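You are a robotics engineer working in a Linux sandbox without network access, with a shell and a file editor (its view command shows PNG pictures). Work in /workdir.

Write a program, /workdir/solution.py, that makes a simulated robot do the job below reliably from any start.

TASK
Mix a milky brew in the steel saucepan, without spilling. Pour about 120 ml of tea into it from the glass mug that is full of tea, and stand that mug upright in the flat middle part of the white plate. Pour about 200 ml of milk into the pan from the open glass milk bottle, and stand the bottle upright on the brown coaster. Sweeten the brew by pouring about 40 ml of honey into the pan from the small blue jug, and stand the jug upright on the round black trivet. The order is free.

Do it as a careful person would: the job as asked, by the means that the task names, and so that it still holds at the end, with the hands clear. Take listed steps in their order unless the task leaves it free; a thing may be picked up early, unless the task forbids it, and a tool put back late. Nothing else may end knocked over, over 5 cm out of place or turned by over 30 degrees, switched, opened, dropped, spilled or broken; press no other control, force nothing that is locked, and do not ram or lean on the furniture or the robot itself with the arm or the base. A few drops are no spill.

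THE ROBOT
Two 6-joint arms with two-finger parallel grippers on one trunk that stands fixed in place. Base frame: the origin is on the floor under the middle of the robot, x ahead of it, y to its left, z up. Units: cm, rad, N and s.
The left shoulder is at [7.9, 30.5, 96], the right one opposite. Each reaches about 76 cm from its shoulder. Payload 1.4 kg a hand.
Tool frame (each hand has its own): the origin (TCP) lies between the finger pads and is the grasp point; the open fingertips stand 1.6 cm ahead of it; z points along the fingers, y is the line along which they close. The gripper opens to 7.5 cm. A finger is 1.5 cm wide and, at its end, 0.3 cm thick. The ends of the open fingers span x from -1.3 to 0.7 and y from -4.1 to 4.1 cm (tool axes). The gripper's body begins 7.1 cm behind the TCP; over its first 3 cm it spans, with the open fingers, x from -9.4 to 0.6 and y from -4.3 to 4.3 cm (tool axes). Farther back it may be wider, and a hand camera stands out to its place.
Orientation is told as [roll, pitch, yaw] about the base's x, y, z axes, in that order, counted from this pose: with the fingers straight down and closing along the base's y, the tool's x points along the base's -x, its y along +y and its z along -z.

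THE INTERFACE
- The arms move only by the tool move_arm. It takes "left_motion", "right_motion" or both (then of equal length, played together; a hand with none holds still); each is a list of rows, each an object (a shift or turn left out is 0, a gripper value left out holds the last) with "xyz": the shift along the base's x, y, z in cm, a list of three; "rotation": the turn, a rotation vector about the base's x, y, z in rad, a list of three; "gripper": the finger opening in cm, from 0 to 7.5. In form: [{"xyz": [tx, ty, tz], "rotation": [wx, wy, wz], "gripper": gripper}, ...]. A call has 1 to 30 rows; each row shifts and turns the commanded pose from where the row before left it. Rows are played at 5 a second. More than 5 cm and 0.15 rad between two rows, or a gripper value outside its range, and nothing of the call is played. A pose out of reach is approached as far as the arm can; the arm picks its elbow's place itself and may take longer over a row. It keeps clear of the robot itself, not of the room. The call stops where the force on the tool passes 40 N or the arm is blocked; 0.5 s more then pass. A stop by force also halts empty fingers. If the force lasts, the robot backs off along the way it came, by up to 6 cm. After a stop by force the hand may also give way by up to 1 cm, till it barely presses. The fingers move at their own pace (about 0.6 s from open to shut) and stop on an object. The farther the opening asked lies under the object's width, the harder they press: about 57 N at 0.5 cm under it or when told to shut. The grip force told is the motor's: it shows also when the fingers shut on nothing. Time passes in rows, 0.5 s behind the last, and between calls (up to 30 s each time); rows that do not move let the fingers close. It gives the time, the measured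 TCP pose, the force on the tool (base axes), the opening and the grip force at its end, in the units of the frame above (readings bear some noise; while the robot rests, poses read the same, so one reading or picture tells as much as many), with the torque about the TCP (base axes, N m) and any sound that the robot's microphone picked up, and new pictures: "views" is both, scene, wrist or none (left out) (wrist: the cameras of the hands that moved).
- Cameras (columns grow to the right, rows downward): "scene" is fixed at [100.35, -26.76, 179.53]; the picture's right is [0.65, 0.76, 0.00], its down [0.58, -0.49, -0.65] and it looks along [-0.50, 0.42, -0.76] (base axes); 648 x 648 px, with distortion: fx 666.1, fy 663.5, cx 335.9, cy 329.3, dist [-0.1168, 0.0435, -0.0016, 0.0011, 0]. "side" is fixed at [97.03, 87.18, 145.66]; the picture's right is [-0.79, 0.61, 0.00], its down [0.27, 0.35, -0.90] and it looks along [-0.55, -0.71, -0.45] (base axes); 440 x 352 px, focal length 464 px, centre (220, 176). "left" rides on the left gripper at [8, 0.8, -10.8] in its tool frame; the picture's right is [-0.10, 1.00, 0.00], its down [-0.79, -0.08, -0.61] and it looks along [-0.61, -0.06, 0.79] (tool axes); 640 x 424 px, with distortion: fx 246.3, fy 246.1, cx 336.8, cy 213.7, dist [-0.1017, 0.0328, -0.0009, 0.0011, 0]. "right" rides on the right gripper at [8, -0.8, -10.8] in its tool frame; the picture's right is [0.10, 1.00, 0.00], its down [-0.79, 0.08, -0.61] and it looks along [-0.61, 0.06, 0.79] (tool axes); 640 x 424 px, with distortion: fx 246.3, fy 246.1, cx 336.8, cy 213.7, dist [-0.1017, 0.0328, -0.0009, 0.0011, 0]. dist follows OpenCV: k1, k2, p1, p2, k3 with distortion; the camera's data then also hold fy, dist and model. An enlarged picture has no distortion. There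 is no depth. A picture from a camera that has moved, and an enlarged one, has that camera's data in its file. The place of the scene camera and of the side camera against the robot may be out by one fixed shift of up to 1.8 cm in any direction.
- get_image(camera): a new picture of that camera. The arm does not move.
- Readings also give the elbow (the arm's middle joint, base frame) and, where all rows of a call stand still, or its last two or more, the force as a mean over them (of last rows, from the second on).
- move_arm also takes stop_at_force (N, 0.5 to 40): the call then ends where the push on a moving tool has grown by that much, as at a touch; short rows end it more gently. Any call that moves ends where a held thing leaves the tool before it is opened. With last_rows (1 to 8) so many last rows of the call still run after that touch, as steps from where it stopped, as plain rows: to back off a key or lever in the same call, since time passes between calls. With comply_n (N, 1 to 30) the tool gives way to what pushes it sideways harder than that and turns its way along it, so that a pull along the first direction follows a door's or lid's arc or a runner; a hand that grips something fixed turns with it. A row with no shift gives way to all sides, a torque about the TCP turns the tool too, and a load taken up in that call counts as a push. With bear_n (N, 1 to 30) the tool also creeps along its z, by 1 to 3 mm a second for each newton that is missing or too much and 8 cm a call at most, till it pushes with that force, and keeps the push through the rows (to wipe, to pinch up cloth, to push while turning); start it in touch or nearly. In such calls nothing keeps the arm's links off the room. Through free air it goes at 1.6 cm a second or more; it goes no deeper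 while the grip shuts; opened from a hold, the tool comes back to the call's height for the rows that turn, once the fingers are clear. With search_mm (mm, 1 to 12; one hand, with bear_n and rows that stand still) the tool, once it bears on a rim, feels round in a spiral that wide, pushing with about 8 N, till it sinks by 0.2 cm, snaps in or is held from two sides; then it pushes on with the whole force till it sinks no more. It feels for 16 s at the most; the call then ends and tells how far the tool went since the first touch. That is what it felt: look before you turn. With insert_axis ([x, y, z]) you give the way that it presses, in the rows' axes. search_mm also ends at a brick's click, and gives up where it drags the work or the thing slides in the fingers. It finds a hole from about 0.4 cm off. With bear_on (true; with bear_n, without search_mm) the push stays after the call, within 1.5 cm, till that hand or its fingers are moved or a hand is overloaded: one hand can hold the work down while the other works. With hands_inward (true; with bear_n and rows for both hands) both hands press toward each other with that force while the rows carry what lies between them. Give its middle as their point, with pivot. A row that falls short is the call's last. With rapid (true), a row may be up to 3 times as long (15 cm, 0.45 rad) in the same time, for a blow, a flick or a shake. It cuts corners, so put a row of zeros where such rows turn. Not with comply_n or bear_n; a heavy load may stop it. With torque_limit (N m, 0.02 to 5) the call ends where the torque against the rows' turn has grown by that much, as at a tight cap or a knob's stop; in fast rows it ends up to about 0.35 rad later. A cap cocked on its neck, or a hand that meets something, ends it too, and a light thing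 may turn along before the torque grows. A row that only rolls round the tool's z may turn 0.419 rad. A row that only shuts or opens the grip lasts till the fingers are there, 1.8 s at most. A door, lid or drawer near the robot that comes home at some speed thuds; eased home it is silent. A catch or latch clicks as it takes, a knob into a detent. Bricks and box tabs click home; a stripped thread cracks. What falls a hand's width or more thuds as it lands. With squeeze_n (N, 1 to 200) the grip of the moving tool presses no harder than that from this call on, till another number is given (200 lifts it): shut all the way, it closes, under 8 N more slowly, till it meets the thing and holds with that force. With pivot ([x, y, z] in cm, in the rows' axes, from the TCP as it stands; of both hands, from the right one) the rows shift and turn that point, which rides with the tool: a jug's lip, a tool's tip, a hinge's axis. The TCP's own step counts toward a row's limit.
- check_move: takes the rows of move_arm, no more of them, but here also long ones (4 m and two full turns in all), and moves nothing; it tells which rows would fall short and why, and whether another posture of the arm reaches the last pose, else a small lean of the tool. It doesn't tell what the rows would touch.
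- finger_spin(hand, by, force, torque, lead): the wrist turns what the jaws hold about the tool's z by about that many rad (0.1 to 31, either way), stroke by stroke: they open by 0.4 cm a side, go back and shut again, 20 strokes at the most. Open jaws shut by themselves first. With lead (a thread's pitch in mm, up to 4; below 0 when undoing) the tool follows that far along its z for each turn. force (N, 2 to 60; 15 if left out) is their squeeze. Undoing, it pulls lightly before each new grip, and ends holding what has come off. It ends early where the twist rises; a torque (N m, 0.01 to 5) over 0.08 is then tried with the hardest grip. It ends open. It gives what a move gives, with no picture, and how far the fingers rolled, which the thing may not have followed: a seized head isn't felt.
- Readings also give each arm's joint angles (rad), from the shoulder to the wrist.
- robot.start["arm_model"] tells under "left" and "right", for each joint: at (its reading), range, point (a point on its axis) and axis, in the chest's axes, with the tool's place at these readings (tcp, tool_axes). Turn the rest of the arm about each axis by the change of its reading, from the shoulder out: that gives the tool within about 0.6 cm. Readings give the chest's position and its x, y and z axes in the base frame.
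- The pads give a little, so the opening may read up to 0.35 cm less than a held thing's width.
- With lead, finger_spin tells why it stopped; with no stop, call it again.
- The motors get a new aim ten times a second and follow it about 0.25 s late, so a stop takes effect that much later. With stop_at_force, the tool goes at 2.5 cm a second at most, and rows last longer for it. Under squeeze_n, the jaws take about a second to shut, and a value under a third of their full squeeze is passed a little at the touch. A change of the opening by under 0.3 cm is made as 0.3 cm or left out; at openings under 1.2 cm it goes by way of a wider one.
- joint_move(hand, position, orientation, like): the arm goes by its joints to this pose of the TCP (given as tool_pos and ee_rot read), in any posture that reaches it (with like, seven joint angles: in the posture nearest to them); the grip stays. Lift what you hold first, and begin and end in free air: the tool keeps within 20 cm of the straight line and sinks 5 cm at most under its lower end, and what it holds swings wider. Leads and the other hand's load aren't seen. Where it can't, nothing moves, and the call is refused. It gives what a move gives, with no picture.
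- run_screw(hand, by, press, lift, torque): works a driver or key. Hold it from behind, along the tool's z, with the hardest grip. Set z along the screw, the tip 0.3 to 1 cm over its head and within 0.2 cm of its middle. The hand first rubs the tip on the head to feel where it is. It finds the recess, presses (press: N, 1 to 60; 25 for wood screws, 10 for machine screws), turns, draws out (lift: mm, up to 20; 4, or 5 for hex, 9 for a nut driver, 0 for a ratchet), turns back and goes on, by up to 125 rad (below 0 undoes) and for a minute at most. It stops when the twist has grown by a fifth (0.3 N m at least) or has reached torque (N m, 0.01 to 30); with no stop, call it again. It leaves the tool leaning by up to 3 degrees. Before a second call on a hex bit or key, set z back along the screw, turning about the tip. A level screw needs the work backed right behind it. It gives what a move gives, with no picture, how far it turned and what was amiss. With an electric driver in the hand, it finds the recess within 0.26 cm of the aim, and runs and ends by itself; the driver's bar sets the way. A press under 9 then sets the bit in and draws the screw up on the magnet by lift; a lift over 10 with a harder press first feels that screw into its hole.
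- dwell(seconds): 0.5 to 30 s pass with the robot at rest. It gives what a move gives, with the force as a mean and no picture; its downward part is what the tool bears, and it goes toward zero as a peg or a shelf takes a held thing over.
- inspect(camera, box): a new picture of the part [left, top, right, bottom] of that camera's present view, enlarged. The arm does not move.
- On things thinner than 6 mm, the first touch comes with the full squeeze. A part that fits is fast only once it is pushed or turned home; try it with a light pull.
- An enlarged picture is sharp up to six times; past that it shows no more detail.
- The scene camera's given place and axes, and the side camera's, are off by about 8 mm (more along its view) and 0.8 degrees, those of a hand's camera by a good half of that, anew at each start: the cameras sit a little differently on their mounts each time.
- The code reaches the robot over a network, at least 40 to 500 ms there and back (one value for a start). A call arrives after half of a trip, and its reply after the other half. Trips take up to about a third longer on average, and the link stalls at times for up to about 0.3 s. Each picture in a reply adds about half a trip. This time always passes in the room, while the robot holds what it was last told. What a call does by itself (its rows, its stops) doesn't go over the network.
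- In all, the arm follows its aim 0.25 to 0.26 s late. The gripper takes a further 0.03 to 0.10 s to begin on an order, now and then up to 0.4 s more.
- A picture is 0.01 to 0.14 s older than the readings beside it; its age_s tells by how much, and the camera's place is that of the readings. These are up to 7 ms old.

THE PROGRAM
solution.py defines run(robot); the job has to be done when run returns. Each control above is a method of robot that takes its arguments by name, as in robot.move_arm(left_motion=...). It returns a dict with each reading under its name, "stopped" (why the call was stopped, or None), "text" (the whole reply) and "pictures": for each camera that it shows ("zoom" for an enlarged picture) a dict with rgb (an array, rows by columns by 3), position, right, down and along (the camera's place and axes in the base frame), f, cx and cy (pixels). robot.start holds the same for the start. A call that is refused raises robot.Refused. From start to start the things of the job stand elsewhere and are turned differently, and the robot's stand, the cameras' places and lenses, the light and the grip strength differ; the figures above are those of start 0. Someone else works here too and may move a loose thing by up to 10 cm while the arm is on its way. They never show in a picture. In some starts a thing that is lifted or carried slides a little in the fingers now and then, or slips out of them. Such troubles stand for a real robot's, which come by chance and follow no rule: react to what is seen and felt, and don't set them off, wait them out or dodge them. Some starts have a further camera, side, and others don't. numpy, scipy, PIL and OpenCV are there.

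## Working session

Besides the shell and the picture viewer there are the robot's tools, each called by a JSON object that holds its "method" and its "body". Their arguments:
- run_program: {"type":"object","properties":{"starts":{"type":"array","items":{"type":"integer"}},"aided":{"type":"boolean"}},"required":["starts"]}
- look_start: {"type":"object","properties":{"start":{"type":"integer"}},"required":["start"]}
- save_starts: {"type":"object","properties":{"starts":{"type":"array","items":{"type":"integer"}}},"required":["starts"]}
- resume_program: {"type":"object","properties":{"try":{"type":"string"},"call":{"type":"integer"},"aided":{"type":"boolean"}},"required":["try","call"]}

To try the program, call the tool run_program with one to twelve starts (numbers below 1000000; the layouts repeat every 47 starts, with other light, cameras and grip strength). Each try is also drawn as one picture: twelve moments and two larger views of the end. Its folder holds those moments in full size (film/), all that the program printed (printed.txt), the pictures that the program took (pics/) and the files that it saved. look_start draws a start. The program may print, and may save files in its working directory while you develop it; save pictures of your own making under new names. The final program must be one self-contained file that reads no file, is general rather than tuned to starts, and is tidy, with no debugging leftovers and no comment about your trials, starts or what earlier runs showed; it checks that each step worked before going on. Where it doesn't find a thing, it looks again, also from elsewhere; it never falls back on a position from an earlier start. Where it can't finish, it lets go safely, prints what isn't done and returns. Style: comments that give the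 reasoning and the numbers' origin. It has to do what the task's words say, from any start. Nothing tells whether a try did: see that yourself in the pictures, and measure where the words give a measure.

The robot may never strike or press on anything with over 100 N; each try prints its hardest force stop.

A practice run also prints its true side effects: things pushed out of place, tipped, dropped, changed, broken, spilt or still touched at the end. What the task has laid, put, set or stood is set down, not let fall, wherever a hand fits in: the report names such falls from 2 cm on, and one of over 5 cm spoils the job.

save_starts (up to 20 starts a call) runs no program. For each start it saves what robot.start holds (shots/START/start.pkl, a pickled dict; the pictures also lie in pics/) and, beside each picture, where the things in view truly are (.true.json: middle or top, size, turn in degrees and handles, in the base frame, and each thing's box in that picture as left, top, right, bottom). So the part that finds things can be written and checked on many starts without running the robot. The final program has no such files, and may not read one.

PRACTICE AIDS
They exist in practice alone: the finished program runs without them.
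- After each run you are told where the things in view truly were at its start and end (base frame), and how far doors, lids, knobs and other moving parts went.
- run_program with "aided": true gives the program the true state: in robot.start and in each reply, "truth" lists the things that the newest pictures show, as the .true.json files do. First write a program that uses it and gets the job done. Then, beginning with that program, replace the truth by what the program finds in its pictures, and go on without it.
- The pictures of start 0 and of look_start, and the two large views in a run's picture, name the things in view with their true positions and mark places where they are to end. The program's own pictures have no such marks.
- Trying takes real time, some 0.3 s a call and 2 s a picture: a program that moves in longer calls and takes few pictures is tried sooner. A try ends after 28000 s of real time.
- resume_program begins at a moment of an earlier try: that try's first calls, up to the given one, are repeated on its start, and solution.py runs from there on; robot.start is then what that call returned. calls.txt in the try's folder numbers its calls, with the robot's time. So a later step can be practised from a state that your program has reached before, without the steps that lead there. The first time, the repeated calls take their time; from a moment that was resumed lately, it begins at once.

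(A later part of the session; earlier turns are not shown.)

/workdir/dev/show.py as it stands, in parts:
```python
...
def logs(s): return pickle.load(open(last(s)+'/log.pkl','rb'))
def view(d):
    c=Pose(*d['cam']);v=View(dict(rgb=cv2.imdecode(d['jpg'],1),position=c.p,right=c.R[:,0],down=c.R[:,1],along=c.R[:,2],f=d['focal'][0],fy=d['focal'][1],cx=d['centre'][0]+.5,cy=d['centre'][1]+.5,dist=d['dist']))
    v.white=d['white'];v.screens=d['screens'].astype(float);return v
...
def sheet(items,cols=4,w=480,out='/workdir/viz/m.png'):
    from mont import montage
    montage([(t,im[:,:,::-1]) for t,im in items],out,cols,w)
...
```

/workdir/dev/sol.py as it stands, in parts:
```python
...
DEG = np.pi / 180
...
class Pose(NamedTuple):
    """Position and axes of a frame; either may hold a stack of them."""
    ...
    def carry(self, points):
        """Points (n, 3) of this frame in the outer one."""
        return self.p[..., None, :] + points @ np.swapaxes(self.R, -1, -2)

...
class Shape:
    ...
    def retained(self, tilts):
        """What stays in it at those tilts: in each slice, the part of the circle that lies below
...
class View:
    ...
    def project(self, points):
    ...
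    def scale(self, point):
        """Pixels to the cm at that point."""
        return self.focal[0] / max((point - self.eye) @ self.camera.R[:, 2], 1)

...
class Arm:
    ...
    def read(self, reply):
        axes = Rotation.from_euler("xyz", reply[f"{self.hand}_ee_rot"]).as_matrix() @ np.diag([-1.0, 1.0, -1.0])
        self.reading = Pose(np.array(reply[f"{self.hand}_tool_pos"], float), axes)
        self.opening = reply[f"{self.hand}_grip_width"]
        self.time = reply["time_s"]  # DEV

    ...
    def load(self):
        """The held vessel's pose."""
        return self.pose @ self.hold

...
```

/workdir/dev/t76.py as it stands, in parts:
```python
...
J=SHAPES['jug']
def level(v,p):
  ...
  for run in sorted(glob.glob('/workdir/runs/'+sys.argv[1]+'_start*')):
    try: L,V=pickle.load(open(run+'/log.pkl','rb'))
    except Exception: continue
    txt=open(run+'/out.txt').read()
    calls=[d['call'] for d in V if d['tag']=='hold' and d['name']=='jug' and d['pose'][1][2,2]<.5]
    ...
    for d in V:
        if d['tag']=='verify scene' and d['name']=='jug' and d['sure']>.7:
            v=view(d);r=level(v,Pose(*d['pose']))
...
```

View /workdir/viz/m.png

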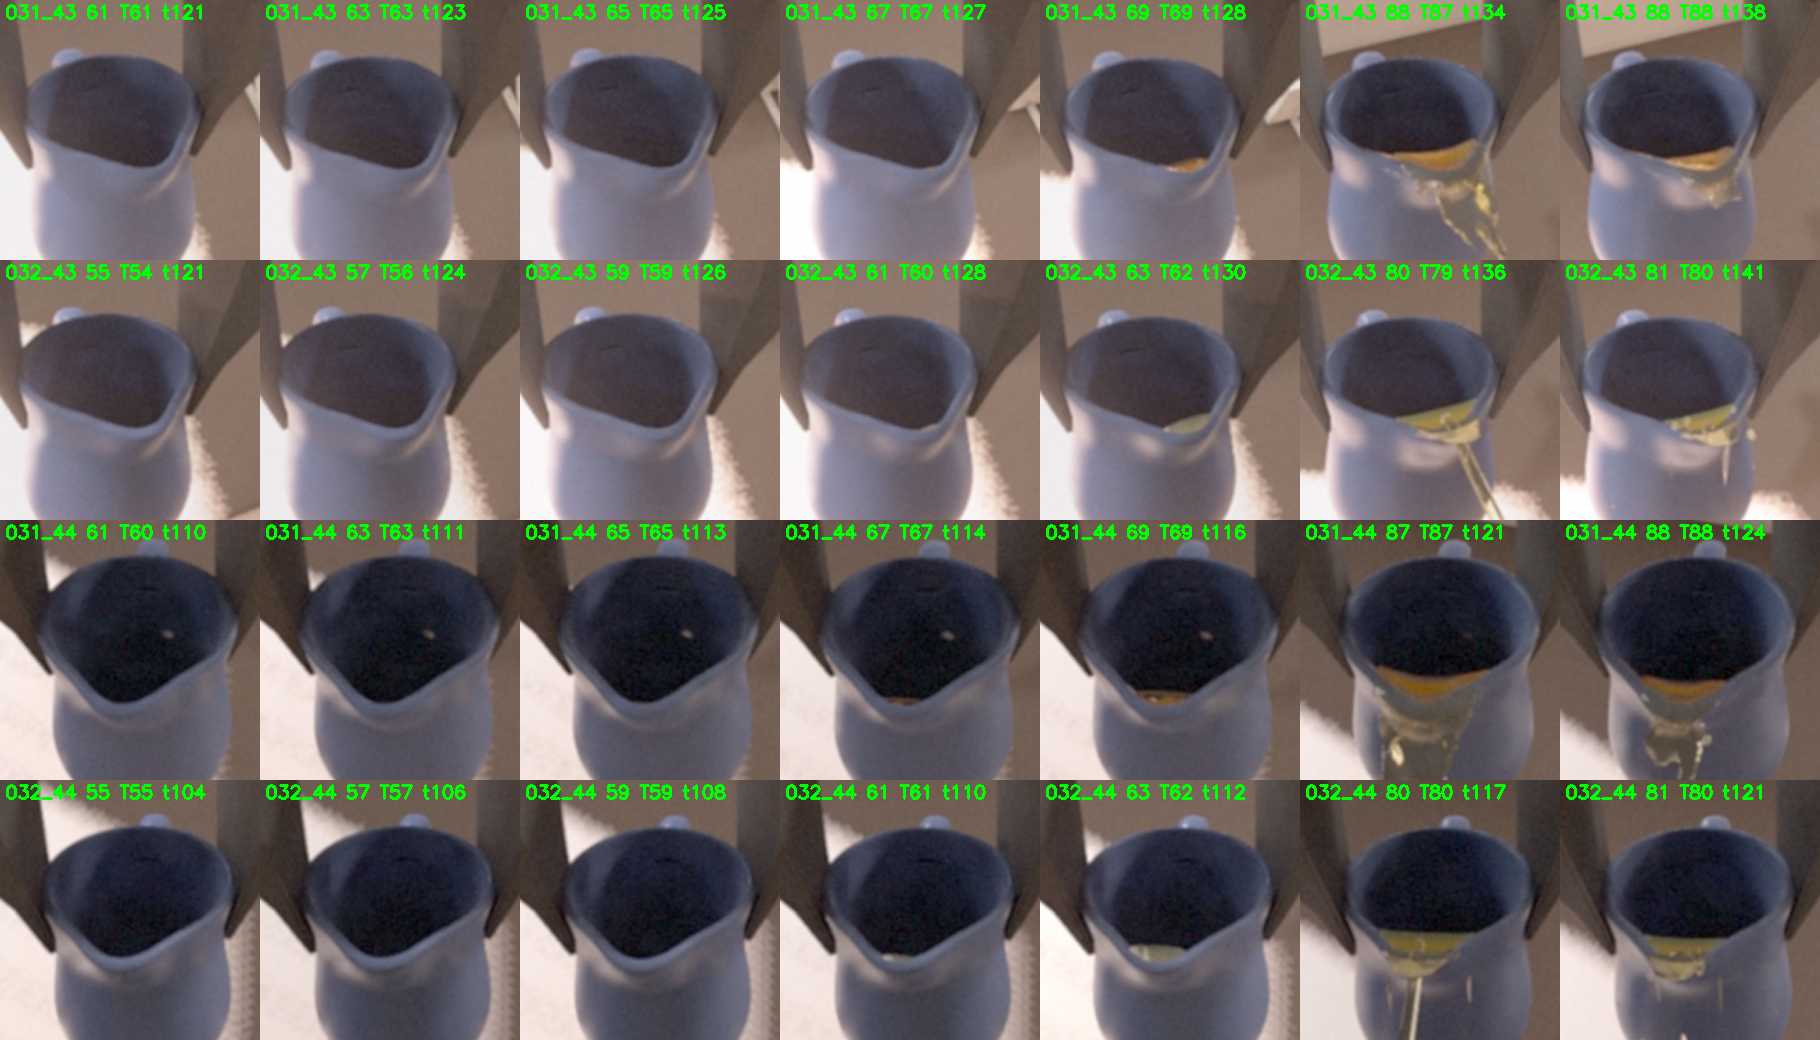

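```bash
cd /workdir/dev; export OMP_NUM_THREADS=1; cat > t78.py <<'EOF'
from show import *
import os,time
items=[]
for run in sorted(glob.glob('/workdir/runs/02[6-9]_*')+glob.glob('/workdir/runs/03*')):
    r=run.split('/')[-1]
    try: L,V=logs(r)
    except Exception: continue
    X=[d for d in V if d['tag']=='hold' and d['name']=='jug']
    X=[(np.arccos(min(1,Pose(*d['pose']).R[2,2]))/DEG,d) for d in X];X=[x for x in X if 74<x[0]]
    if not X: continue
    t,d=X[-2 if len(X)>1 else -1]
    v=view(d);p=Pose(*d['pose']);c=v.project(p.carry(np.array([[-3.3,0,9.5]])))[0].astype(int)
    im=cv2.getRectSubPix(v.rgb,(150,150),tuple(map(float,c)))[::-1,::-1,::-1]
    cal='C' if 'CAL jug' in open(run+'/printed.txt').read() else ''
    items.append((f"{r[:3]}_{r[9:]}{cal} {t:.0f}",(255*(im/255.)**.6).astype(np.uint8)))
sheet(items,13,145)
EOF
python3 t78.py
```

```text
(no output)
```

View /workdir/viz/m.png

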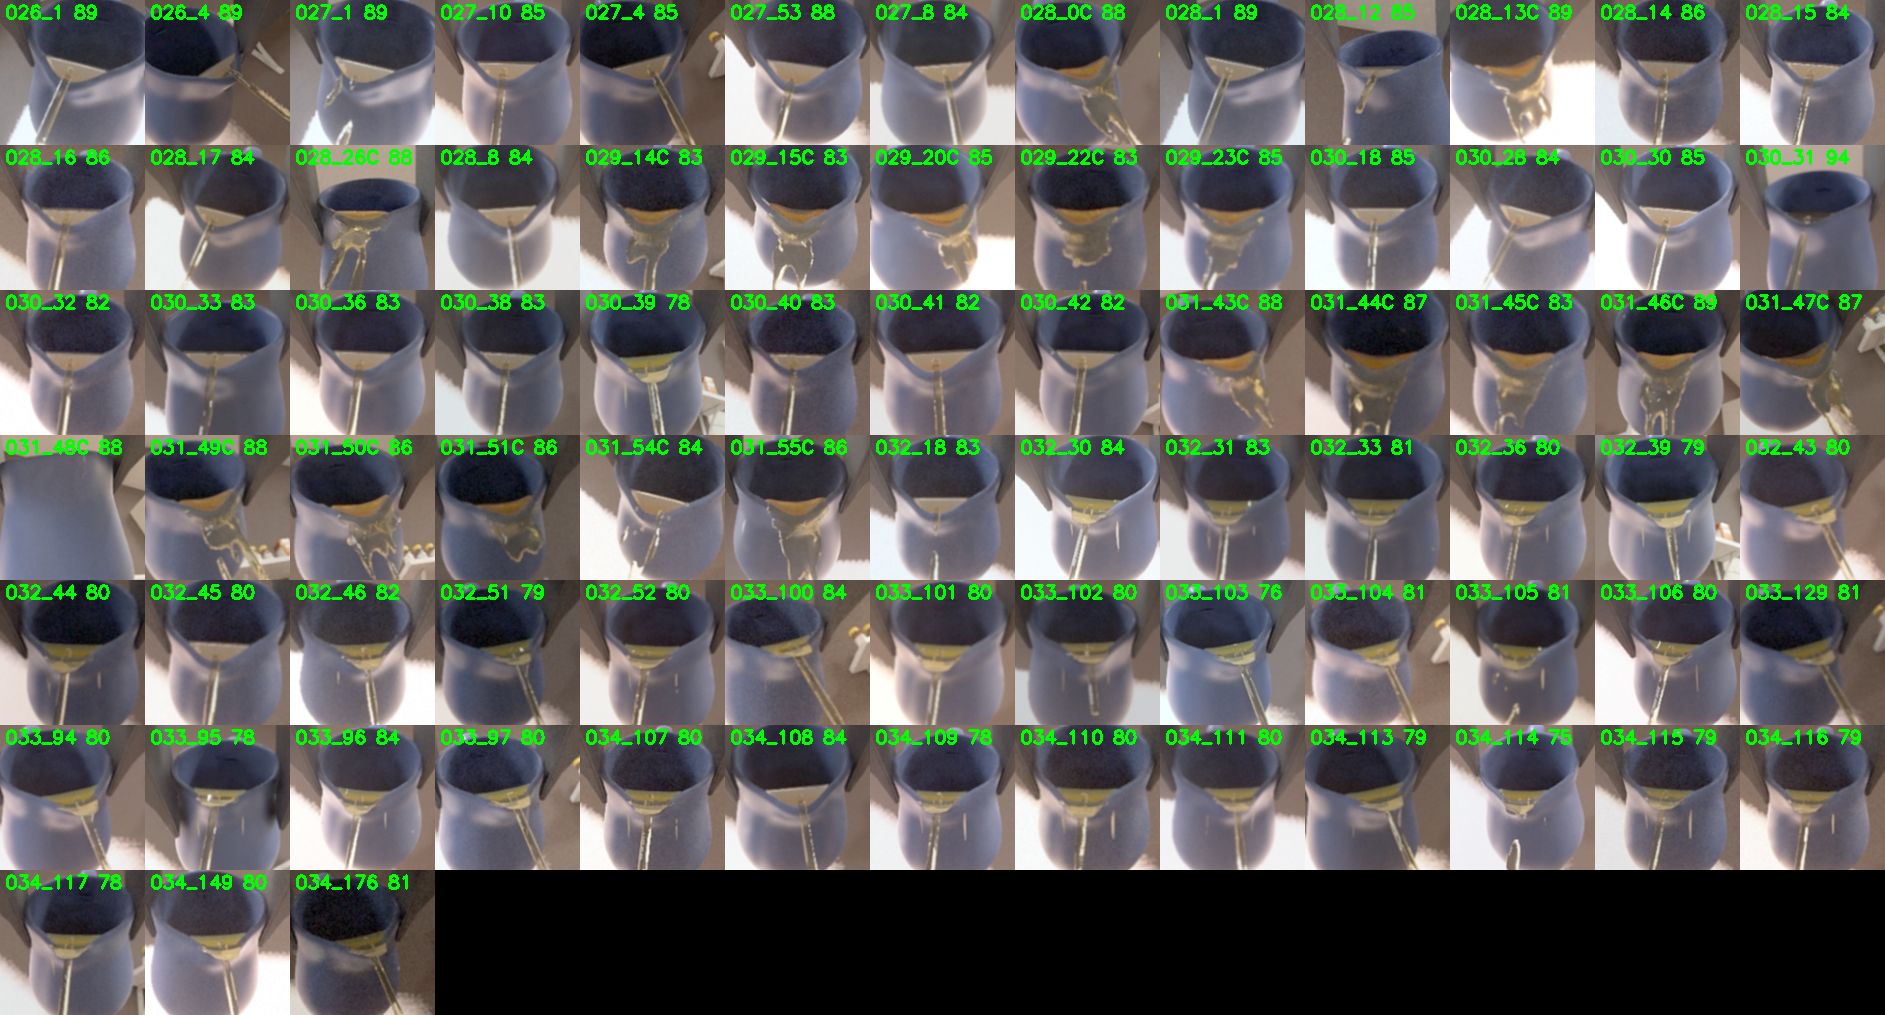

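```bash
cd /workdir/dev; export OMP_NUM_THREADS=1; cat > t79.py <<'EOF'
from show import *
items=[]
for run in sorted(glob.glob('/workdir/runs/034*')):
    r=run.split('/')[-1];L,V=logs(r)
    X=[d for d in V if d['tag'] in('aim',) and d['name']=='jug'][:1]+[d for d in V if d['tag'] in('home',) and d['name']=='jug'][:3:2]
    for d in X:
        v=view(d);p=Pose(*d['pose']);e=(v.eye-p.p)@p.R
        c=v.project(p.carry(np.array([[0,0,9.5]])))[0];rr=int(4.5*v.scale(p.p+[0,0,9]))
        im=cv2.getRectSubPix(v.rgb,(2*rr,2*rr),tuple(map(float,c)))[:,:,::-1]
        items.append((f"{r[9:]} {d['tag']} {np.hypot(*e[:2]):.0f},{e[2]-10:.0f} {rr}",(255*(im/255.)**.55).astype(np.uint8)))
sheet(items,9,210)
EOF
python3 t79.py; cat ../src/f_robot.py
```

```text
# ---------------------------------------------------------------- driving the arms

EMPTY = 4.8   # fingers that have shut farther than this have lost their grip on any of the vessels
LEVER = 17.0  # a turn of the hand counts as the way of a point this far from its axis, cm


def gap_between(a, b):
    """The shift and the turn (a rotation vector) that lead from pose `a` to pose `b`."""
    return b.p - a.p, turn_vector(b.R @ np.swapaxes(a.R, -1, -2))


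class Arm:
    """One arm. Its joints are soft: a full bottle pulls the hand down by 6 cm. So each joint is
    commanded beyond its aim, by what the load will bend it and by a trim for its friction.
    `reading` and `command` are in the robot's terms; `pose` and `aim` are mended by what the
    hand's camera has shown of the reading's error."""

    def __init__(self, robot, hand):
        self.robot, self.hand = robot, hand
        self.offset, self.skew = np.zeros(3), np.eye(3)  # that error: base frame, tool frame
        self.read(robot.start)
        self.aim = self.command = self.pose
        self.vessel = self.hold = self.lost = None  # `lost`: a vessel that slipped out, and its last pose
        self.weight, self.centre = 0.0, np.zeros(3)  # the load that the command allows for (N, tool frame)
        self.trim = np.zeros((2, 3))  # a shift and a turn

    def read(self, reply):
        axes = Rotation.from_euler("xyz", reply[f"{self.hand}_ee_rot"]).as_matrix() @ np.diag([-1.0, 1.0, -1.0])
        self.reading = Pose(np.array(reply[f"{self.hand}_tool_pos"], float), axes)
        self.opening = reply[f"{self.hand}_grip_width"]
        self.time = reply["time_s"]  # DEV

    @property
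    def pose(self):
        return Pose(self.reading.p + self.offset, self.reading.R @ self.skew)

    def mend(self, twist, shift):
        """Takes note that the hand is truly turned by `twist` and shifted by `shift` from its pose."""
        own = turn(turn_vector(twist) @ self.pose.R)
        self.offset, self.skew = self.offset + shift, self.skew @ own
        self.aim = Pose(self.aim.p + shift, self.aim.R @ own)

    def mover(self):
        return Mover(self.hand, self.vessel, self.hold, self.opening)

    def load(self):
        """The held vessel's pose."""
        return self.pose @ self.hold

    def angles(self, tool):
        return joint_angles(self.hand, Pose(tool.p - self.offset, tool.R @ self.skew.T))

    def commands_for(self, path, weights):
        path = Pose(path.p + self.trim[0], turn(self.trim[1]) @ path.R)
        angles = self.angles(path) - np.asarray(weights)[..., None] * sag(self.hand, path, self.centre)
        place = tool_pose(self.hand, angles).p
        for _ in range(5):  # at the wrist's limit, the hand's place goes before its lean
            angles[..., 3] -= 0.4 * (angles[..., 3] - angles[..., 3].clip(*0.99 * LIMITS[:, 3]))
            angles = joint_angles(self.hand, Pose(place, tool_pose(self.hand, angles).R))
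        angles[..., 2] = np.maximum(angles[..., 2], FOREARM_BEND + 0.1)  # the elbow never quite straight
        return tool_pose(self.hand, np.clip(angles, LIMITS[0] + 0.005, LIMITS[1] - 0.005))

    def start_afresh(self):
        """Takes the command to be what holds the hand where it is."""
        self.trim = np.zeros((2, 3))
        self.command = self.commands_for(self.pose, self.weight)

    def play(self, rows):
        try:
            reply = self.robot.move_arm(**{f"{self.hand}_motion": rows})
        except self.robot.Refused as refusal:
            raise Trouble(f"the {self.hand} arm refused a move: {refusal}") from None
        self.read(reply)
        stopped = reply["stopped"] or ""
        if self.vessel and (self.opening < EMPTY or "left the tool" in stopped):
            self.lost, self.vessel, self.weight = (self.vessel, self.load()), None, 0.0
        if stopped or "out of reach" in reply["text"]:  # either way the robot has cut the command short
            self.start_afresh()
        if stopped or self.lost:
            self.aim = self.pose
            raise Trouble(f"the {self.lost[0]} slipped out of the {self.hand} hand" if self.lost else stopped)

    def step_through(self, commands):
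        """Plays one row for each of the commands. The robot rounds rows, so that is done here
        already, and each row makes up for the rounding of the last.
        The robot takes itself for blocked if a call ends some 7 cm from its command. Friction holds a
        quarter of the load, so where the arm gives over 4.4 cm, the command is let down by that share."""
        rows, commands = [], chain(commands)
        last = commands.at(-1)
        eased = tool_pose(self.hand, joint_angles(self.hand, last) + self.weight / 4 * sag(self.hand, last, self.centre))
        if np.linalg.norm(eased.p - last.p) > 4.4 / 4:
            commands = chain(commands, last, eased)
        for command in zip(*commands):
            shift, twist = gap_between(self.command, Pose(*command))
            shift *= min(1, 4.9 / (np.linalg.norm(shift) + 1e-9))
            twist *= min(1, 0.148 / (np.linalg.norm(twist) + 1e-9))
            shift, twist = shift.round(2), twist.round(4)
            rows.append({"xyz": shift.tolist(), "rotation": twist.tolist()})
            self.command = Pose(self.command.p + shift, turn(twist) @ self.command.R)
        self.play(rows)

    def drive(self, commands, pace):
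        """Takes the command along a path at up to `pace` cm a row, easing in and out of each call."""
        path = chain(self.command, commands)
        shifts, turns = gap_between(path.at(slice(-1)), path.at(slice(1, None)))
        steps = np.maximum(np.linalg.norm(shifts, axis=1), LEVER * np.linalg.norm(turns, axis=1)) + 1e-6
        run = np.r_[0, np.cumsum(steps)]
        axes_at = Slerp(run, Rotation.from_matrix(path.R))
        stops = np.linspace(0, run[-1], int(run[-1] / (24 * pace)) + 2)
        for begin, end in zip(stops, stops[1:]):
            count = int((end - begin) / pace) + 4
            speeds = np.minimum(np.minimum(np.arange(count), np.arange(count)[::-1]) + 0.5, 3)
            at = np.minimum(begin + (end - begin) * np.cumsum(speeds) / speeds.sum(), run[-1])
            self.step_through(Pose(np.stack([np.interp(at, run, column) for column in path.p.T], -1),
                                   axes_at(at).as_matrix()))

    def go(self, path, pace=2.4, keep_trim=False):
        """Moves the hand along a path of poses. The trim only holds for the last direction."""
        path = chain(path)
        self.aim, self.trim = path.at(-1), self.trim * keep_trim
        self.drive(self.commands_for(path, self.weight), pace)

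    def settle(self, within=0.2, tries=4):
        """Trims the command until the hand reads its aim. Friction takes up to 3.5 cm and 4.5 degrees."""
        for _ in range(tries):
            missing = np.array(gap_between(self.pose, self.aim))
            if (np.linalg.norm(missing, axis=1) * [1, LEVER / 1.5]).max() < within:
                return
            trim = self.trim + 0.9 * missing
            self.trim = trim / np.maximum(np.linalg.norm(trim, axis=1) / [4.5, 6 * DEG], 1)[:, None]
            self.go(self.aim, 1.0, keep_trim=True)
        missing = np.linalg.norm(self.aim.p - self.pose.p)
        if missing > 2.0:
            self.go(self.pose, 1.0)
            raise Trouble(f"the {self.hand} hand stays {missing:.1f} cm short of its aim")

    def borne(self):
        """The weight that bends the joints as they read now, give or take 0.7 N of friction."""
        give = sag(self.hand, self.pose, self.centre)
        return float(give @ (self.angles(self.pose) - joint_angles(self.hand, self.command)) / (give @ give))

    def grip(self, opening):
        self.play([{"gripper": float(opening)}, {}, {}, {}])

    def wait(self, seconds):
        self.read(self.robot.dwell(seconds=seconds))


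# ---------------------------------------------------------------- looking

SURE = 0.7  # from this verdict of judge on, a thing counts as found; bare worktop gets under 0.4


def thing_screens(name, pose):
    """Balls that hide what the thing hides."""
    balls = SHAPES[name].balls
    return placed(balls + [0, 0, 0, 1.0] * (balls[:, 3:] == 0), pose)


class Eyes:
    """Takes pictures, with the cameras' errors mended and what hides things marked, and keeps
    the map `things`: the pose of each thing that stands on the worktop."""

    def __init__(self, robot, arms):
        self.robot, self.arms, self.things = robot, arms, {}
        self.settled = set()  # vessels that have been seen on their mats
        self.missed = set()   # things that no longer show where the map has them
        self.first = dict(robot.start["pictures"])
        self.fixed = ["scene"]  # the fixed cameras that agree with the map
        self.mends = {name: upright(np.zeros(3)) for name in self.first}  # a hand's is in its tool frame
        self.whites = {name: worktop_tone(View(picture)) for name, picture in self.first.items() if name not in arms}
        self.first_readings = {hand: arm.reading for hand, arm in arms.items()}

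    def _view(self, camera, picture, about, reading=None):
        mend = self.mends[camera]
        if camera in self.arms:
            mend = self.arms[camera].pose @ mend @ (reading or self.arms[camera].reading).inverse()
        view = View(picture, mend)
        view.white = self.whites.get(camera, view.white)
        return self.screened(view, about)

    def screened(self, view, about):
        """The view with all that may hide the thing `about` marked."""
        screens = [arm_screens(hand, arm.pose, arm.opening) for hand, arm in self.arms.items()]
        solid = dict(self.things, **{arm.vessel: arm.load() for arm in self.arms.values() if arm.vessel})
        screens += [thing_screens(name, pose) for name, pose in solid.items() if name != about and not SHAPES[name].flat]
        screens, view = np.vstack(screens), copy.copy(view)
        # A camera can't be hidden by its own housing and stalk.
        view.screens = screens[np.linalg.norm(screens[:, :3] - view.eye, axis=1) > screens[:, 3] + 2.5]
        return view

    def expected(self, camera, about=None):
        """The camera as it stands now, without taking a picture: to tell what it would see."""
        return self._view(camera, self.first[camera], about, self.first_readings.get(camera))

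    def shows(self, camera, name):
        return shown(self.expected(camera, name), SHAPES[name], self.things[name])

    def wide(self, camera, about=None):
        return self._view(camera, self.robot.get_image(camera=camera)["pictures"][camera], about)

    def close(self, camera, name, pose, margin, turned=False):
        """An enlarged picture of the thing at that pose, however it is `turned`, with `margin` cm round it."""
        points = (pose @ upright(np.zeros(3), AZIMUTHS * turned)).carry(SHAPES[name].balls[:, :3]).reshape(-1, 3)
        points = (points + margin * np.vstack([np.eye(3), -np.eye(3)])[:, None]).reshape(-1, 3)
        reply = self.robot.inspect(camera=camera, box=self.expected(camera).box_round(points))
        return self._view(camera, reply["pictures"]["zoom"], name)

    def height_at(self, name, place):
        """The height at which the thing stands there: a vessel may stand on its mat."""
        job = JOBS.get(name)
        if job and job.mat in self.things and np.hypot(*(place - self.things[job.mat].p)[:2]) < SHAPES[job.mat].width:
            return COUNTER + job.seat
        return COUNTER

    def verify(self, camera, name, guess, across, anew=False):
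        """The thing's pose by an enlarged picture, and how sure that is. A mug that is found `anew`
        has to show tea: an empty one of the same make stands about too."""
        view, shape = self.close(camera, name, guess, across + 1, True), SHAPES[name]
        pose, sure = pinpoint(view, shape, guess, across, 0.015, turned=name != "mug")  # whose handle is too faint
        if anew and name == "mug":
            sure += np.clip(tea_tint(view, pose) - 0.7, -0.4, 0.1)
        keep("verify " + camera, view, name, pose, sure=sure)  # DEV
        return stood(view, shape, pose, self.height_at(name, pose.p)), sure

    def search(self, view, camera, name, around=None):
        """Looks for the thing all over the worktop within reach, or up to 12 cm `around` a pose.
        The likeliest places in the wide picture are checked in enlarged ones. Gives its pose or None."""
        view, best = self.screened(view, name), (None, SURE)
        places = grid([40, 54, 68, 82], np.arange(-63, 78, 14), [COUNTER])
        if around is not None:
            places = grid([-6.5, 6.5], [-6.5, 6.5], [COUNTER]) + around.p * [1, 1, 0]
        tiles = [upright(place, 0.0 if around is None else azimuth_of(around.R[:, 0])) for place in places]
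        others = without(self.things, name, *[job.mat for vessel, job in JOBS.items() if vessel == name],
                         *[vessel for vessel, job in JOBS.items() if job.mat == name])
        for guess in candidates(view, SHAPES[name], tiles, grid(span(7, 0.5), span(7, 0.5), [0]), 0.3, 4, others):
            if shown(view, SHAPES[name], guess) > 0.4:
                best = max(best, self.verify(camera, name, guess, 1.5, anew=True), key=lambda pair: pair[1])
            if best[1] > SURE + 0.2:
                break
        return best[0]

    def missing(self):
        """The things that stand out most come first, as each one found rules its place out."""
        held = [arm.vessel for arm in self.arms.values()]
        return [name for name in ("trivet", "plate", "pan", "jug", "bottle", "coaster", "mug")
                if name in self.missed or (name not in self.things and name not in held)]

    def search_missing(self, camera, anywhere=False):
        """A thing that has been moved is sought near its old place, unless it may be `anywhere`."""
        view = self.wide(camera) if self.missing() else None
        for name in self.missing():
            found = self.search(view, camera, name, None if anywhere else self.things.get(name))
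            if found is not None:
                self.things[name] = found
                self.missed.discard(name)

    def resected(self, view, tilt):
        """The turn and shift by which the view's camera is truly off, going by the things on the map."""
        seen = {}
        for name, pose in self.things.items():
            own = self.screened(view, name)
            if shown(own, SHAPES[name], pose) > 0.4:
                found, sure = locate(own, SHAPES[name], pose, 6, tilt)
                if sure > SURE:
                    seen[name] = found
        print("resect by", list(seen))  # DEV
        keep("resect", view, None, None, seen={n: tuple(p) for n, p in seen.items()}, things={n: tuple(p) for n, p in self.things.items()})  # DEV
        return resect(view, seen, self.things) if len(seen) >= 3 else None

    def calibrate_hand(self, arm):
        """Mends the camera's mount by the fingers and the hand's axes by the things. Gives the
        shift of the map against the arm's reading, or None if too few things are in view."""
        arm.mend(arm.reading.R @ arm.pose.R.T, -arm.offset)
        self.mends[arm.hand] = upright(np.zeros(3))
        picture = self.robot.get_image(camera=arm.hand)["pictures"][arm.hand]
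        self.whites[arm.hand] = worktop_tone(self._view(arm.hand, picture, None))
        self.mends[arm.hand] = mount_error(View(picture), arm.pose)
        view = self._view(arm.hand, picture, None)
        error = self.resected(view, 0.05)
        if error is None:
            return None
        twist, shift = error
        print("hand", arm.hand, turn_vector(twist) / DEG, shift, view.eye - arm.pose.p)  # DEV
        arm.mend(twist, shift + (np.eye(3) - twist) @ (view.eye - arm.pose.p))
        return shift

    def calibrate_side(self):
        if "side" in self.first and "side" not in self.fixed:
            view = self.wide("side")
            error = self.resected(view, 0.015)
            if error is not None:
                twist, shift = error
                self.mends["side"] = Pose(view.eye + shift - twist @ view.eye, twist)
                self.fixed.append("side")

    def shift_map(self, by):
        for name, pose in self.things.items():
            self.things[name] = pose.shifted(by)
        for camera in self.fixed:
            self.mends[camera] = self.mends[camera].shifted(by)
        for arm in self.arms.values():
            arm.mend(np.eye(3), by)

    def face(self, name, cameras):
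        """Settles how the thing is turned. Glass may mislead one view, so the views' scores are summed."""
        shape, pose = SHAPES[name], self.things[name]
        turns = all_round(shape)
        scores = np.zeros(len(turns))
        for camera in cameras:
            if self.shows(camera, name) > 0.4:
                view = self.close(camera, name, pose, 2.5, True)
                found, sure = locate(view, shape, pose, 1.5, 0.015)
                if sure > SURE - 0.15:
                    scores += turn_scores(view, shape, Pose(found.p, pose.R), turns)
        self.things[name] = pose @ upright(np.zeros(3), turns[scores.argmax()])

    def confirm(self, name):
        """Looks at where a vessel that was just put down truly stands."""
        for camera in self.fixed:
            if self.shows(camera, name) > 0.4:
                found, sure = self.verify(camera, name, self.things[name], 2.0)
                print("confirm", name, camera, found.p - self.things[name].p, wrap(azimuth_of(found.R[:, 0]) - azimuth_of(self.things[name].R[:, 0])) / DEG, round(sure, 2))  # DEV
                if sure > SURE - 0.15:
                    self.things[name] = found
                    return

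    def refresh(self):
        """Checks the map against the fixed cameras. Gives the things that aren't where they were."""
        views, changed = {}, []
        for name, pose in list(self.things.items()):
            shares = {camera: self.shows(camera, name) for camera in self.fixed}
            camera = next((camera for camera in shares if shares[camera] > 0.5), "scene")
            if shares[camera] < 0.35 or name in self.settled | self.missed:
                continue
            views[camera] = views.get(camera) or self.wide(camera)
            view = self.screened(views[camera], name)
            found, sure = follow(view, SHAPES[name], pose, grid(span(1, 0.1), span(1, 0.1), [0]),
                                 [0.2, 0.2, 0.01, 0.005, 0.005, 0.03], details=not SHAPES[name].glass)
            if sure > SURE and aside(view, found.p, pose.p) < 0.6:
                continue
            print("doubt", name, camera, round(sure, 2), found.p - pose.p, round(self.shows(camera, name), 2))  # DEV
            found, sure = self.verify(camera, name, pose, 1.5)
            if sure < SURE - 0.1:
                # A thing that is faintly there, or that an arm may hide, stays unless it shows somewhere else.
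                found = self.search(view, camera, name, pose)
                view.screens = view.screens + [0, 0, 0, 2.5]
                found = found or (pose if sure > 0.45 or shown(view, SHAPES[name], pose) < 0.6 else None)
            print("  found", found and (found.p - pose.p, round(wrap(azimuth_of(found.R[:, 0]) - azimuth_of(pose.R[:, 0])) / DEG)), round(sure, 2))  # DEV
            if found is None:
                self.missed.add(name)
            elif aside(view, found.p, pose.p) > 1.0 or (name == "pan" and found.R[:, 0] @ pose.R[:, 0] < np.cos(5 * DEG)):
                self.things[name] = found
            else:
                continue
            changed.append(name)
        return changed
```

View /workdir/viz/m.png

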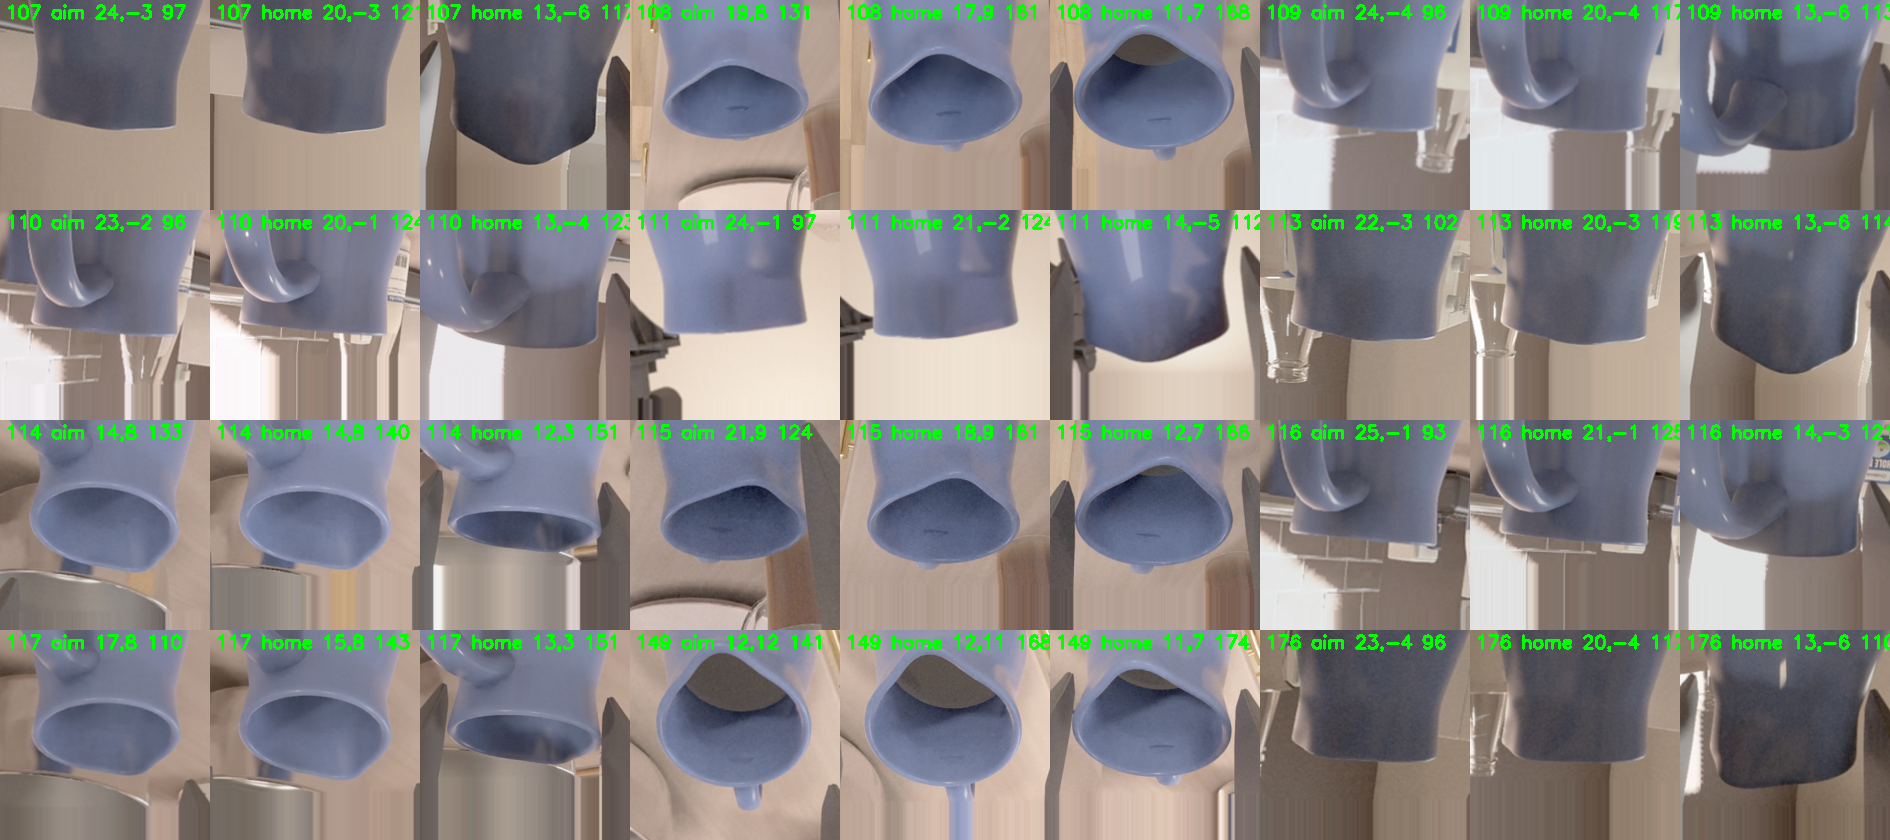

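```bash
cd /workdir/dev; export OMP_NUM_THREADS=1; cat > t80.py <<'EOF'
from t76 import *
import re
rows=[]
for run in sorted(glob.glob('/workdir/runs/'+sys.argv[1]+'_start*')):
    try: L,V=pickle.load(open(run+'/log.pkl','rb'))
    except Exception: continue
    txt=open(run+'/out.txt').read()
    A=np.array(re.findall(r'^amber (\S+) (\S+) (\S+)',txt,re.M),float);T=np.array(re.findall(r'^top jug (\S+) read (\S+)',txt,re.M),float)
    if not len(T): continue
    H=[d for d in V if d['tag']=='hold' and d['name']=='jug' and d['pose'][1][2,2]<.65]
    res=[[],[]]
    for d in V:
        if d['tag']=='verify scene' and d['name']=='jug' and d['sure']>.7:
            r=level(view(d),Pose(*d['pose']))
            if r: res[d['call']>H[0]['call']].append(r[1])
    tr=[([x['tilt'] for x in L[d['call']-1][2].get('truth') or [] if 'jug' in x['name']]or[''])[0] for d in H[-3:]]
    e=max(A[:2,2])+.3;on=np.interp(e,A[-2:,2],A[-2:,1])
    b,a=[np.median(x) if x else np.nan for x in res]
    print(run[-12:].replace('_start',' '),'err',np.round(A[-4:,1]-A[-4:,0],1),'area',A[-3:,2],'on %.1f'%on,'top',T[-1],np.round([np.arccos(d['pose'][1][2,2])/DEG for d in H[-2:]],1),tr,'V %.0f %.0f'%(b,a),'model %.0f %.0f'%(J.retained((on+3.2)*DEG),J.retained(T[-1,1]*DEG)))
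EOF
python3 t80.py "03[0234]"
```

```text
/030 18 err [-0.6  0.1 -0.2 -0.4] area [0.   0.13 0.38] on 68.1 top [85.3 85.7] [84.9 85.7] [66, 82, 83] V nan nan model 76 17
/030 28 err [-0.2 -0.2 -0.3 -0.1] area [0.   0.3  0.56] on 66.7 top [84.  84.6] [84.3 84.6] [67, 83, 83] V nan nan model 83 20
/030 30 err [0.4 0.2 0.2 0.1] area [0.   0.12 0.42] on 68.4 top [85.2 86.2] [85.2 86.1] [66, 82, 82] V 107 31 model 75 15
/030 31 err [-0.1 -0.3 -0.5  0. ] area [0.19 0.24 0.22] on 75.0 top [92.  93.7] [93.7 93.7] [73, 92, 92] V 104 nan model 44 3
/030 32 err [-0.6 -0.1 -0.4 -0.3] area [0.01 0.04 0.41] on 64.4 top [81.4 82.1] [81.7 82.1] [66, 83, 83] V 112 32 model 95 28
/030 33 err [-0.2  0.  -0.1 -0.1] area [0.26 0.25 0.57] on 65.2 top [82.3 83.7] [82.7 83.7] [67, 83, 84] V nan nan model 91 23
/030 36 err [-0.4 -0.4 -0.5 -0.4] area [0.01 0.05 0.4 ] on 66.3 top [83.4 83.7] [83.2 83.7] [66, 82, 83] V 107 34 model 85 23
/030 38 err [-0.4 -0.3 -0.4 -0.4] area [0.03 0.13 0.45] on 66.0 top [83.1 83.6] [82.8 83.6] [66, 82, 83] V 113 33 model 87 23
/030 39 err [-0.2  0.  -0.3  0.1] area [0.17 0.3  0.44] on 64.9 top [80.  80.5] [78.  80.5] [64, 79, 81] V 109 nan model 92 34
/030 40 err [-0.4 -0.4 -0.3 -0.4] area [0.08 0.24 0.51] on 66.0 top [82.5 83.2] [82.8 83.2] [66, 83, 83] V 109 31 model 87 24
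/030 41 err [ 0.2 -0.1  0.1 -0.1] area [0.07 0.08 0.31] on 64.9 top [81.9 82.8] [82.2 82.8] [65, 82, 82] V 104 nan model 93 26
/030 42 err [-0.4 -0.1 -0.3 -0.4] area [0.23 0.28 0.64] on 65.0 top [82.1 82.6] [82.  82.6] [67, 82, 83] V nan nan model 92 26
/032 18 err [0.2 0.3 0.  0.2] area [0.19 0.29 1.1 ] on 65.0 top [83.  83.5] [83.4 84.7] [66, 82, 82] V nan nan model 92 23
/032 30 err [-1.2 -1.4 -1.2 -1.2] area [0.   0.   0.35] on 65.6 top [84.8 84. ] [84.1 84. ] [62, 80, 80] V 107 40 model 89 22
/032 31 err [ 0.4 -0.2  0.5 -0.1] area [0.   0.26 0.67] on 65.6 top [83.2 83.5] [83.4 83.6] [64, 81, 81] V 104 37 model 89 23
/032 33 err [-0.1  0.3 -0.2  0. ] area [0.36 0.33 1.08] on 62.9 top [81.1 81.6] [81.1 81.7] [65, 81, 82] V nan nan model 103 30
/032 36 err [ 0.1  0.4 -0.1 -0.1] area [0.28 0.53 1.13] on 63.0 top [81.1 81.8] [79.6 81.9] [63, 79, 82] V 107 38 model 103 29
/032 39 err [ 0.3  0.1 -0.2  0.1] area [0.4  0.52 1.28] on 61.4 top [79.5 80.1] [79.5 79.9] [62, 79, 79] V 109 nan model 112 36
/032 43 err [-0.1  0.4  0.   0. ] area [0.09 0.15 0.79] on 62.0 top [80.  80.8] [79.8 80.6] [62, 79, 80] V 109 42 model 108 33
/032 44 err [0.5 0.1 0.1 0. ] area [0.14 0.23 0.96] on 62.1 top [80.1 80.7] [80.4 80.8] [62, 80, 80] V nan nan model 108 33
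/032 45 err [-0.4 -0.4 -0.6  0.4] area [0.56 0.58 1.75] on 60.4 top [79.  80.9] [79.6 80.9] [66, 83, 84] V 107 24 model 117 33
/032 46 err [0.4 0.4 0.6 0.6] area [0.   0.05 0.69] on 64.4 top [81.8 82.7] [82.2 83.1] [63, 79, 80] V nan nan model 95 26
/032 51 err [-0.2  0.4  0.3 -0.1] area [0.05 0.08 0.48] on 60.7 top [78.8 79.4] [79.2 79.4] [61, 80, 80] V 101 45 model 115 39
/032 52 err [0.4 0.6 0.7 0.6] area [0.18 0.25 0.94] on 62.4 top [79.8 80.9] [80.3 80.9] [63, 79, 80] V 104 nan model 106 33
033 100 err [-1.3 -1.6 -1.1 -1.3] area [1.29 1.69 1.89] on 66.0 top [85.1 84.2] [83.8 84.2] ['', '', ''] V 109 47 model 87 21
033 101 err [ 0.2 -0.2  0.2 -0.4] area [0.19 0.37 0.88] on 61.7 top [79.8 80.5] [80.  80.8] ['', '', ''] V 106 37 model 110 34
033 102 err [-0.4  0.1 -0.3  0.1] area [0.   0.01 0.97] on 61.4 top [79.6 80. ] [79.7 80.2] ['', '', ''] V 105 41 model 111 36
033 103 err [ 0.4 -0.1 -0.1  0.1] area [0.04 0.09 0.84] on 57.7 top [75.7 76.6] [76.3 76.6] ['', '', ''] V 110 45 model 132 51
033 104 err [ 0.  -0.3  0.2  0.1] area [0.13 0.32 0.58] on 63.0 top [80.8 81.9] [81.  81.8] ['', '', ''] V 109 nan model 103 29
033 105 err [0.2 0.1 0.  0.5] area [0.  0.  0.4] on 63.1 top [80.7 81.4] [81.  81.6] ['', '', ''] V 110 43 model 102 31
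033 106 err [0.2 0.5 0.3 0.4] area [0.34 0.47 1.05] on 61.9 top [79.5 80.5] [80.1 80.2] ['', '', ''] V nan nan model 109 34
033 129 err [-0.3  2.   0.   0.1] area [0.49 0.56 1.03] on 62.6 top [80.5 81.2] [80.8 80.9] ['', '', ''] V 102 44 model 105 32
/033 94 err [0.1 0.3 0.1 0.1] area [0.05 0.11 0.67] on 62.0 top [79.9 81.2] [79.9 81.1] ['', '', ''] V 107 44 model 108 32
/033 95 err [-0.2  2.   0.2  0.8] area [0.17 0.16 1.42] on 62.0 top [79.6 80.4] [78.3 81. ] ['', '', ''] V 110 38 model 108 35
/033 96 err [ 0.2  0.2 -0.3  0.7] area [0.02 0.01 0.37] on 65.5 top [82.8 84. ] [83.6 83.9] ['', '', ''] V 109 nan model 90 22
/033 97 err [-0.7 -0.3 -0.2  0.2] area [0.35 0.37 1.04] on 61.8 top [79.9 80.6] [79.7 80.6] ['', '', ''] V 108 49 model 109 34
034 107 err [-0.3  0.1  0.2  0.3] area [0.16 0.08 0.82] on 62.6 top [80.3 81.1] [80.4 81.1] ['', '', ''] V 106 39 model 105 32
034 108 err [-0.1  0.6  0.2  0. ] area [0.25 0.3  0.64] on 65.6 top [83.5 84.5] [83.6 84.2] ['', '', ''] V 111 35 model 89 20
034 109 err [ 0.5  0.6 -0.3  0.1] area [0.12 0.15 0.94] on 61.9 top [80.  81.1] [78.4 81.3] ['', '', ''] V 100 nan model 109 32
034 110 err [-0.2 -0.1  0.1  0.1] area [0.1  0.14 0.75] on 61.9 top [79.8 80.6] [79.8 80.3] ['', '', ''] V nan nan model 109 34
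034 111 err [ 0.3 -0.1 -0.2 -0.2] area [0.   0.   0.43] on 62.2 top [80.4 80.7] [80.2 81.1] ['', '', ''] V 112 47 model 107 33
034 113 err [0.3 0.  0.5 0.3] area [0.04 0.26 0.84] on 61.9 top [79.5 80.2] [79.3 80. ] ['', '', ''] V nan 40 model 109 35
034 114 err [-0.3 -1.   0.  -2.2] area [0.   0.   0.46] on 58.9 top [78.3 78.5] [75.2 76.3] ['', '', ''] V nan nan model 125 42
034 115 err [-0.3 -0.1 -0.2  0.2] area [0.24 0.17 0.81] on 61.9 top [79.9 80.3] [79.5 80.3] ['', '', ''] V nan 42 model 109 35
034 116 err [-0.4 -0.2 -0.3 -0.1] area [0.21 0.09 0.49] on 60.6 top [78.7 79.7] [78.8 79.1] ['', '', ''] V nan nan model 116 37
034 117 err [ 0.2 -0.6  0.   0.4] area [0.24 0.19 0.81] on 60.3 top [78.1 78.9] [77.9 78.4] ['', '', ''] V nan nan model 117 41
034 149 err [ 0.   0.  -0.3 -0.4] area [0.03 0.06 0.73] on 61.4 top [79.7 80.4] [79.8 80.5] ['', '', ''] V nan nan model 112 35
034 176 err [-0.6  0.1 -0.6 -0.2] area [0.37 0.21 0.61] on 62.7 top [80.9 81.7] [80.6 81.7] ['', '', ''] V 106 33 model 104 30
```

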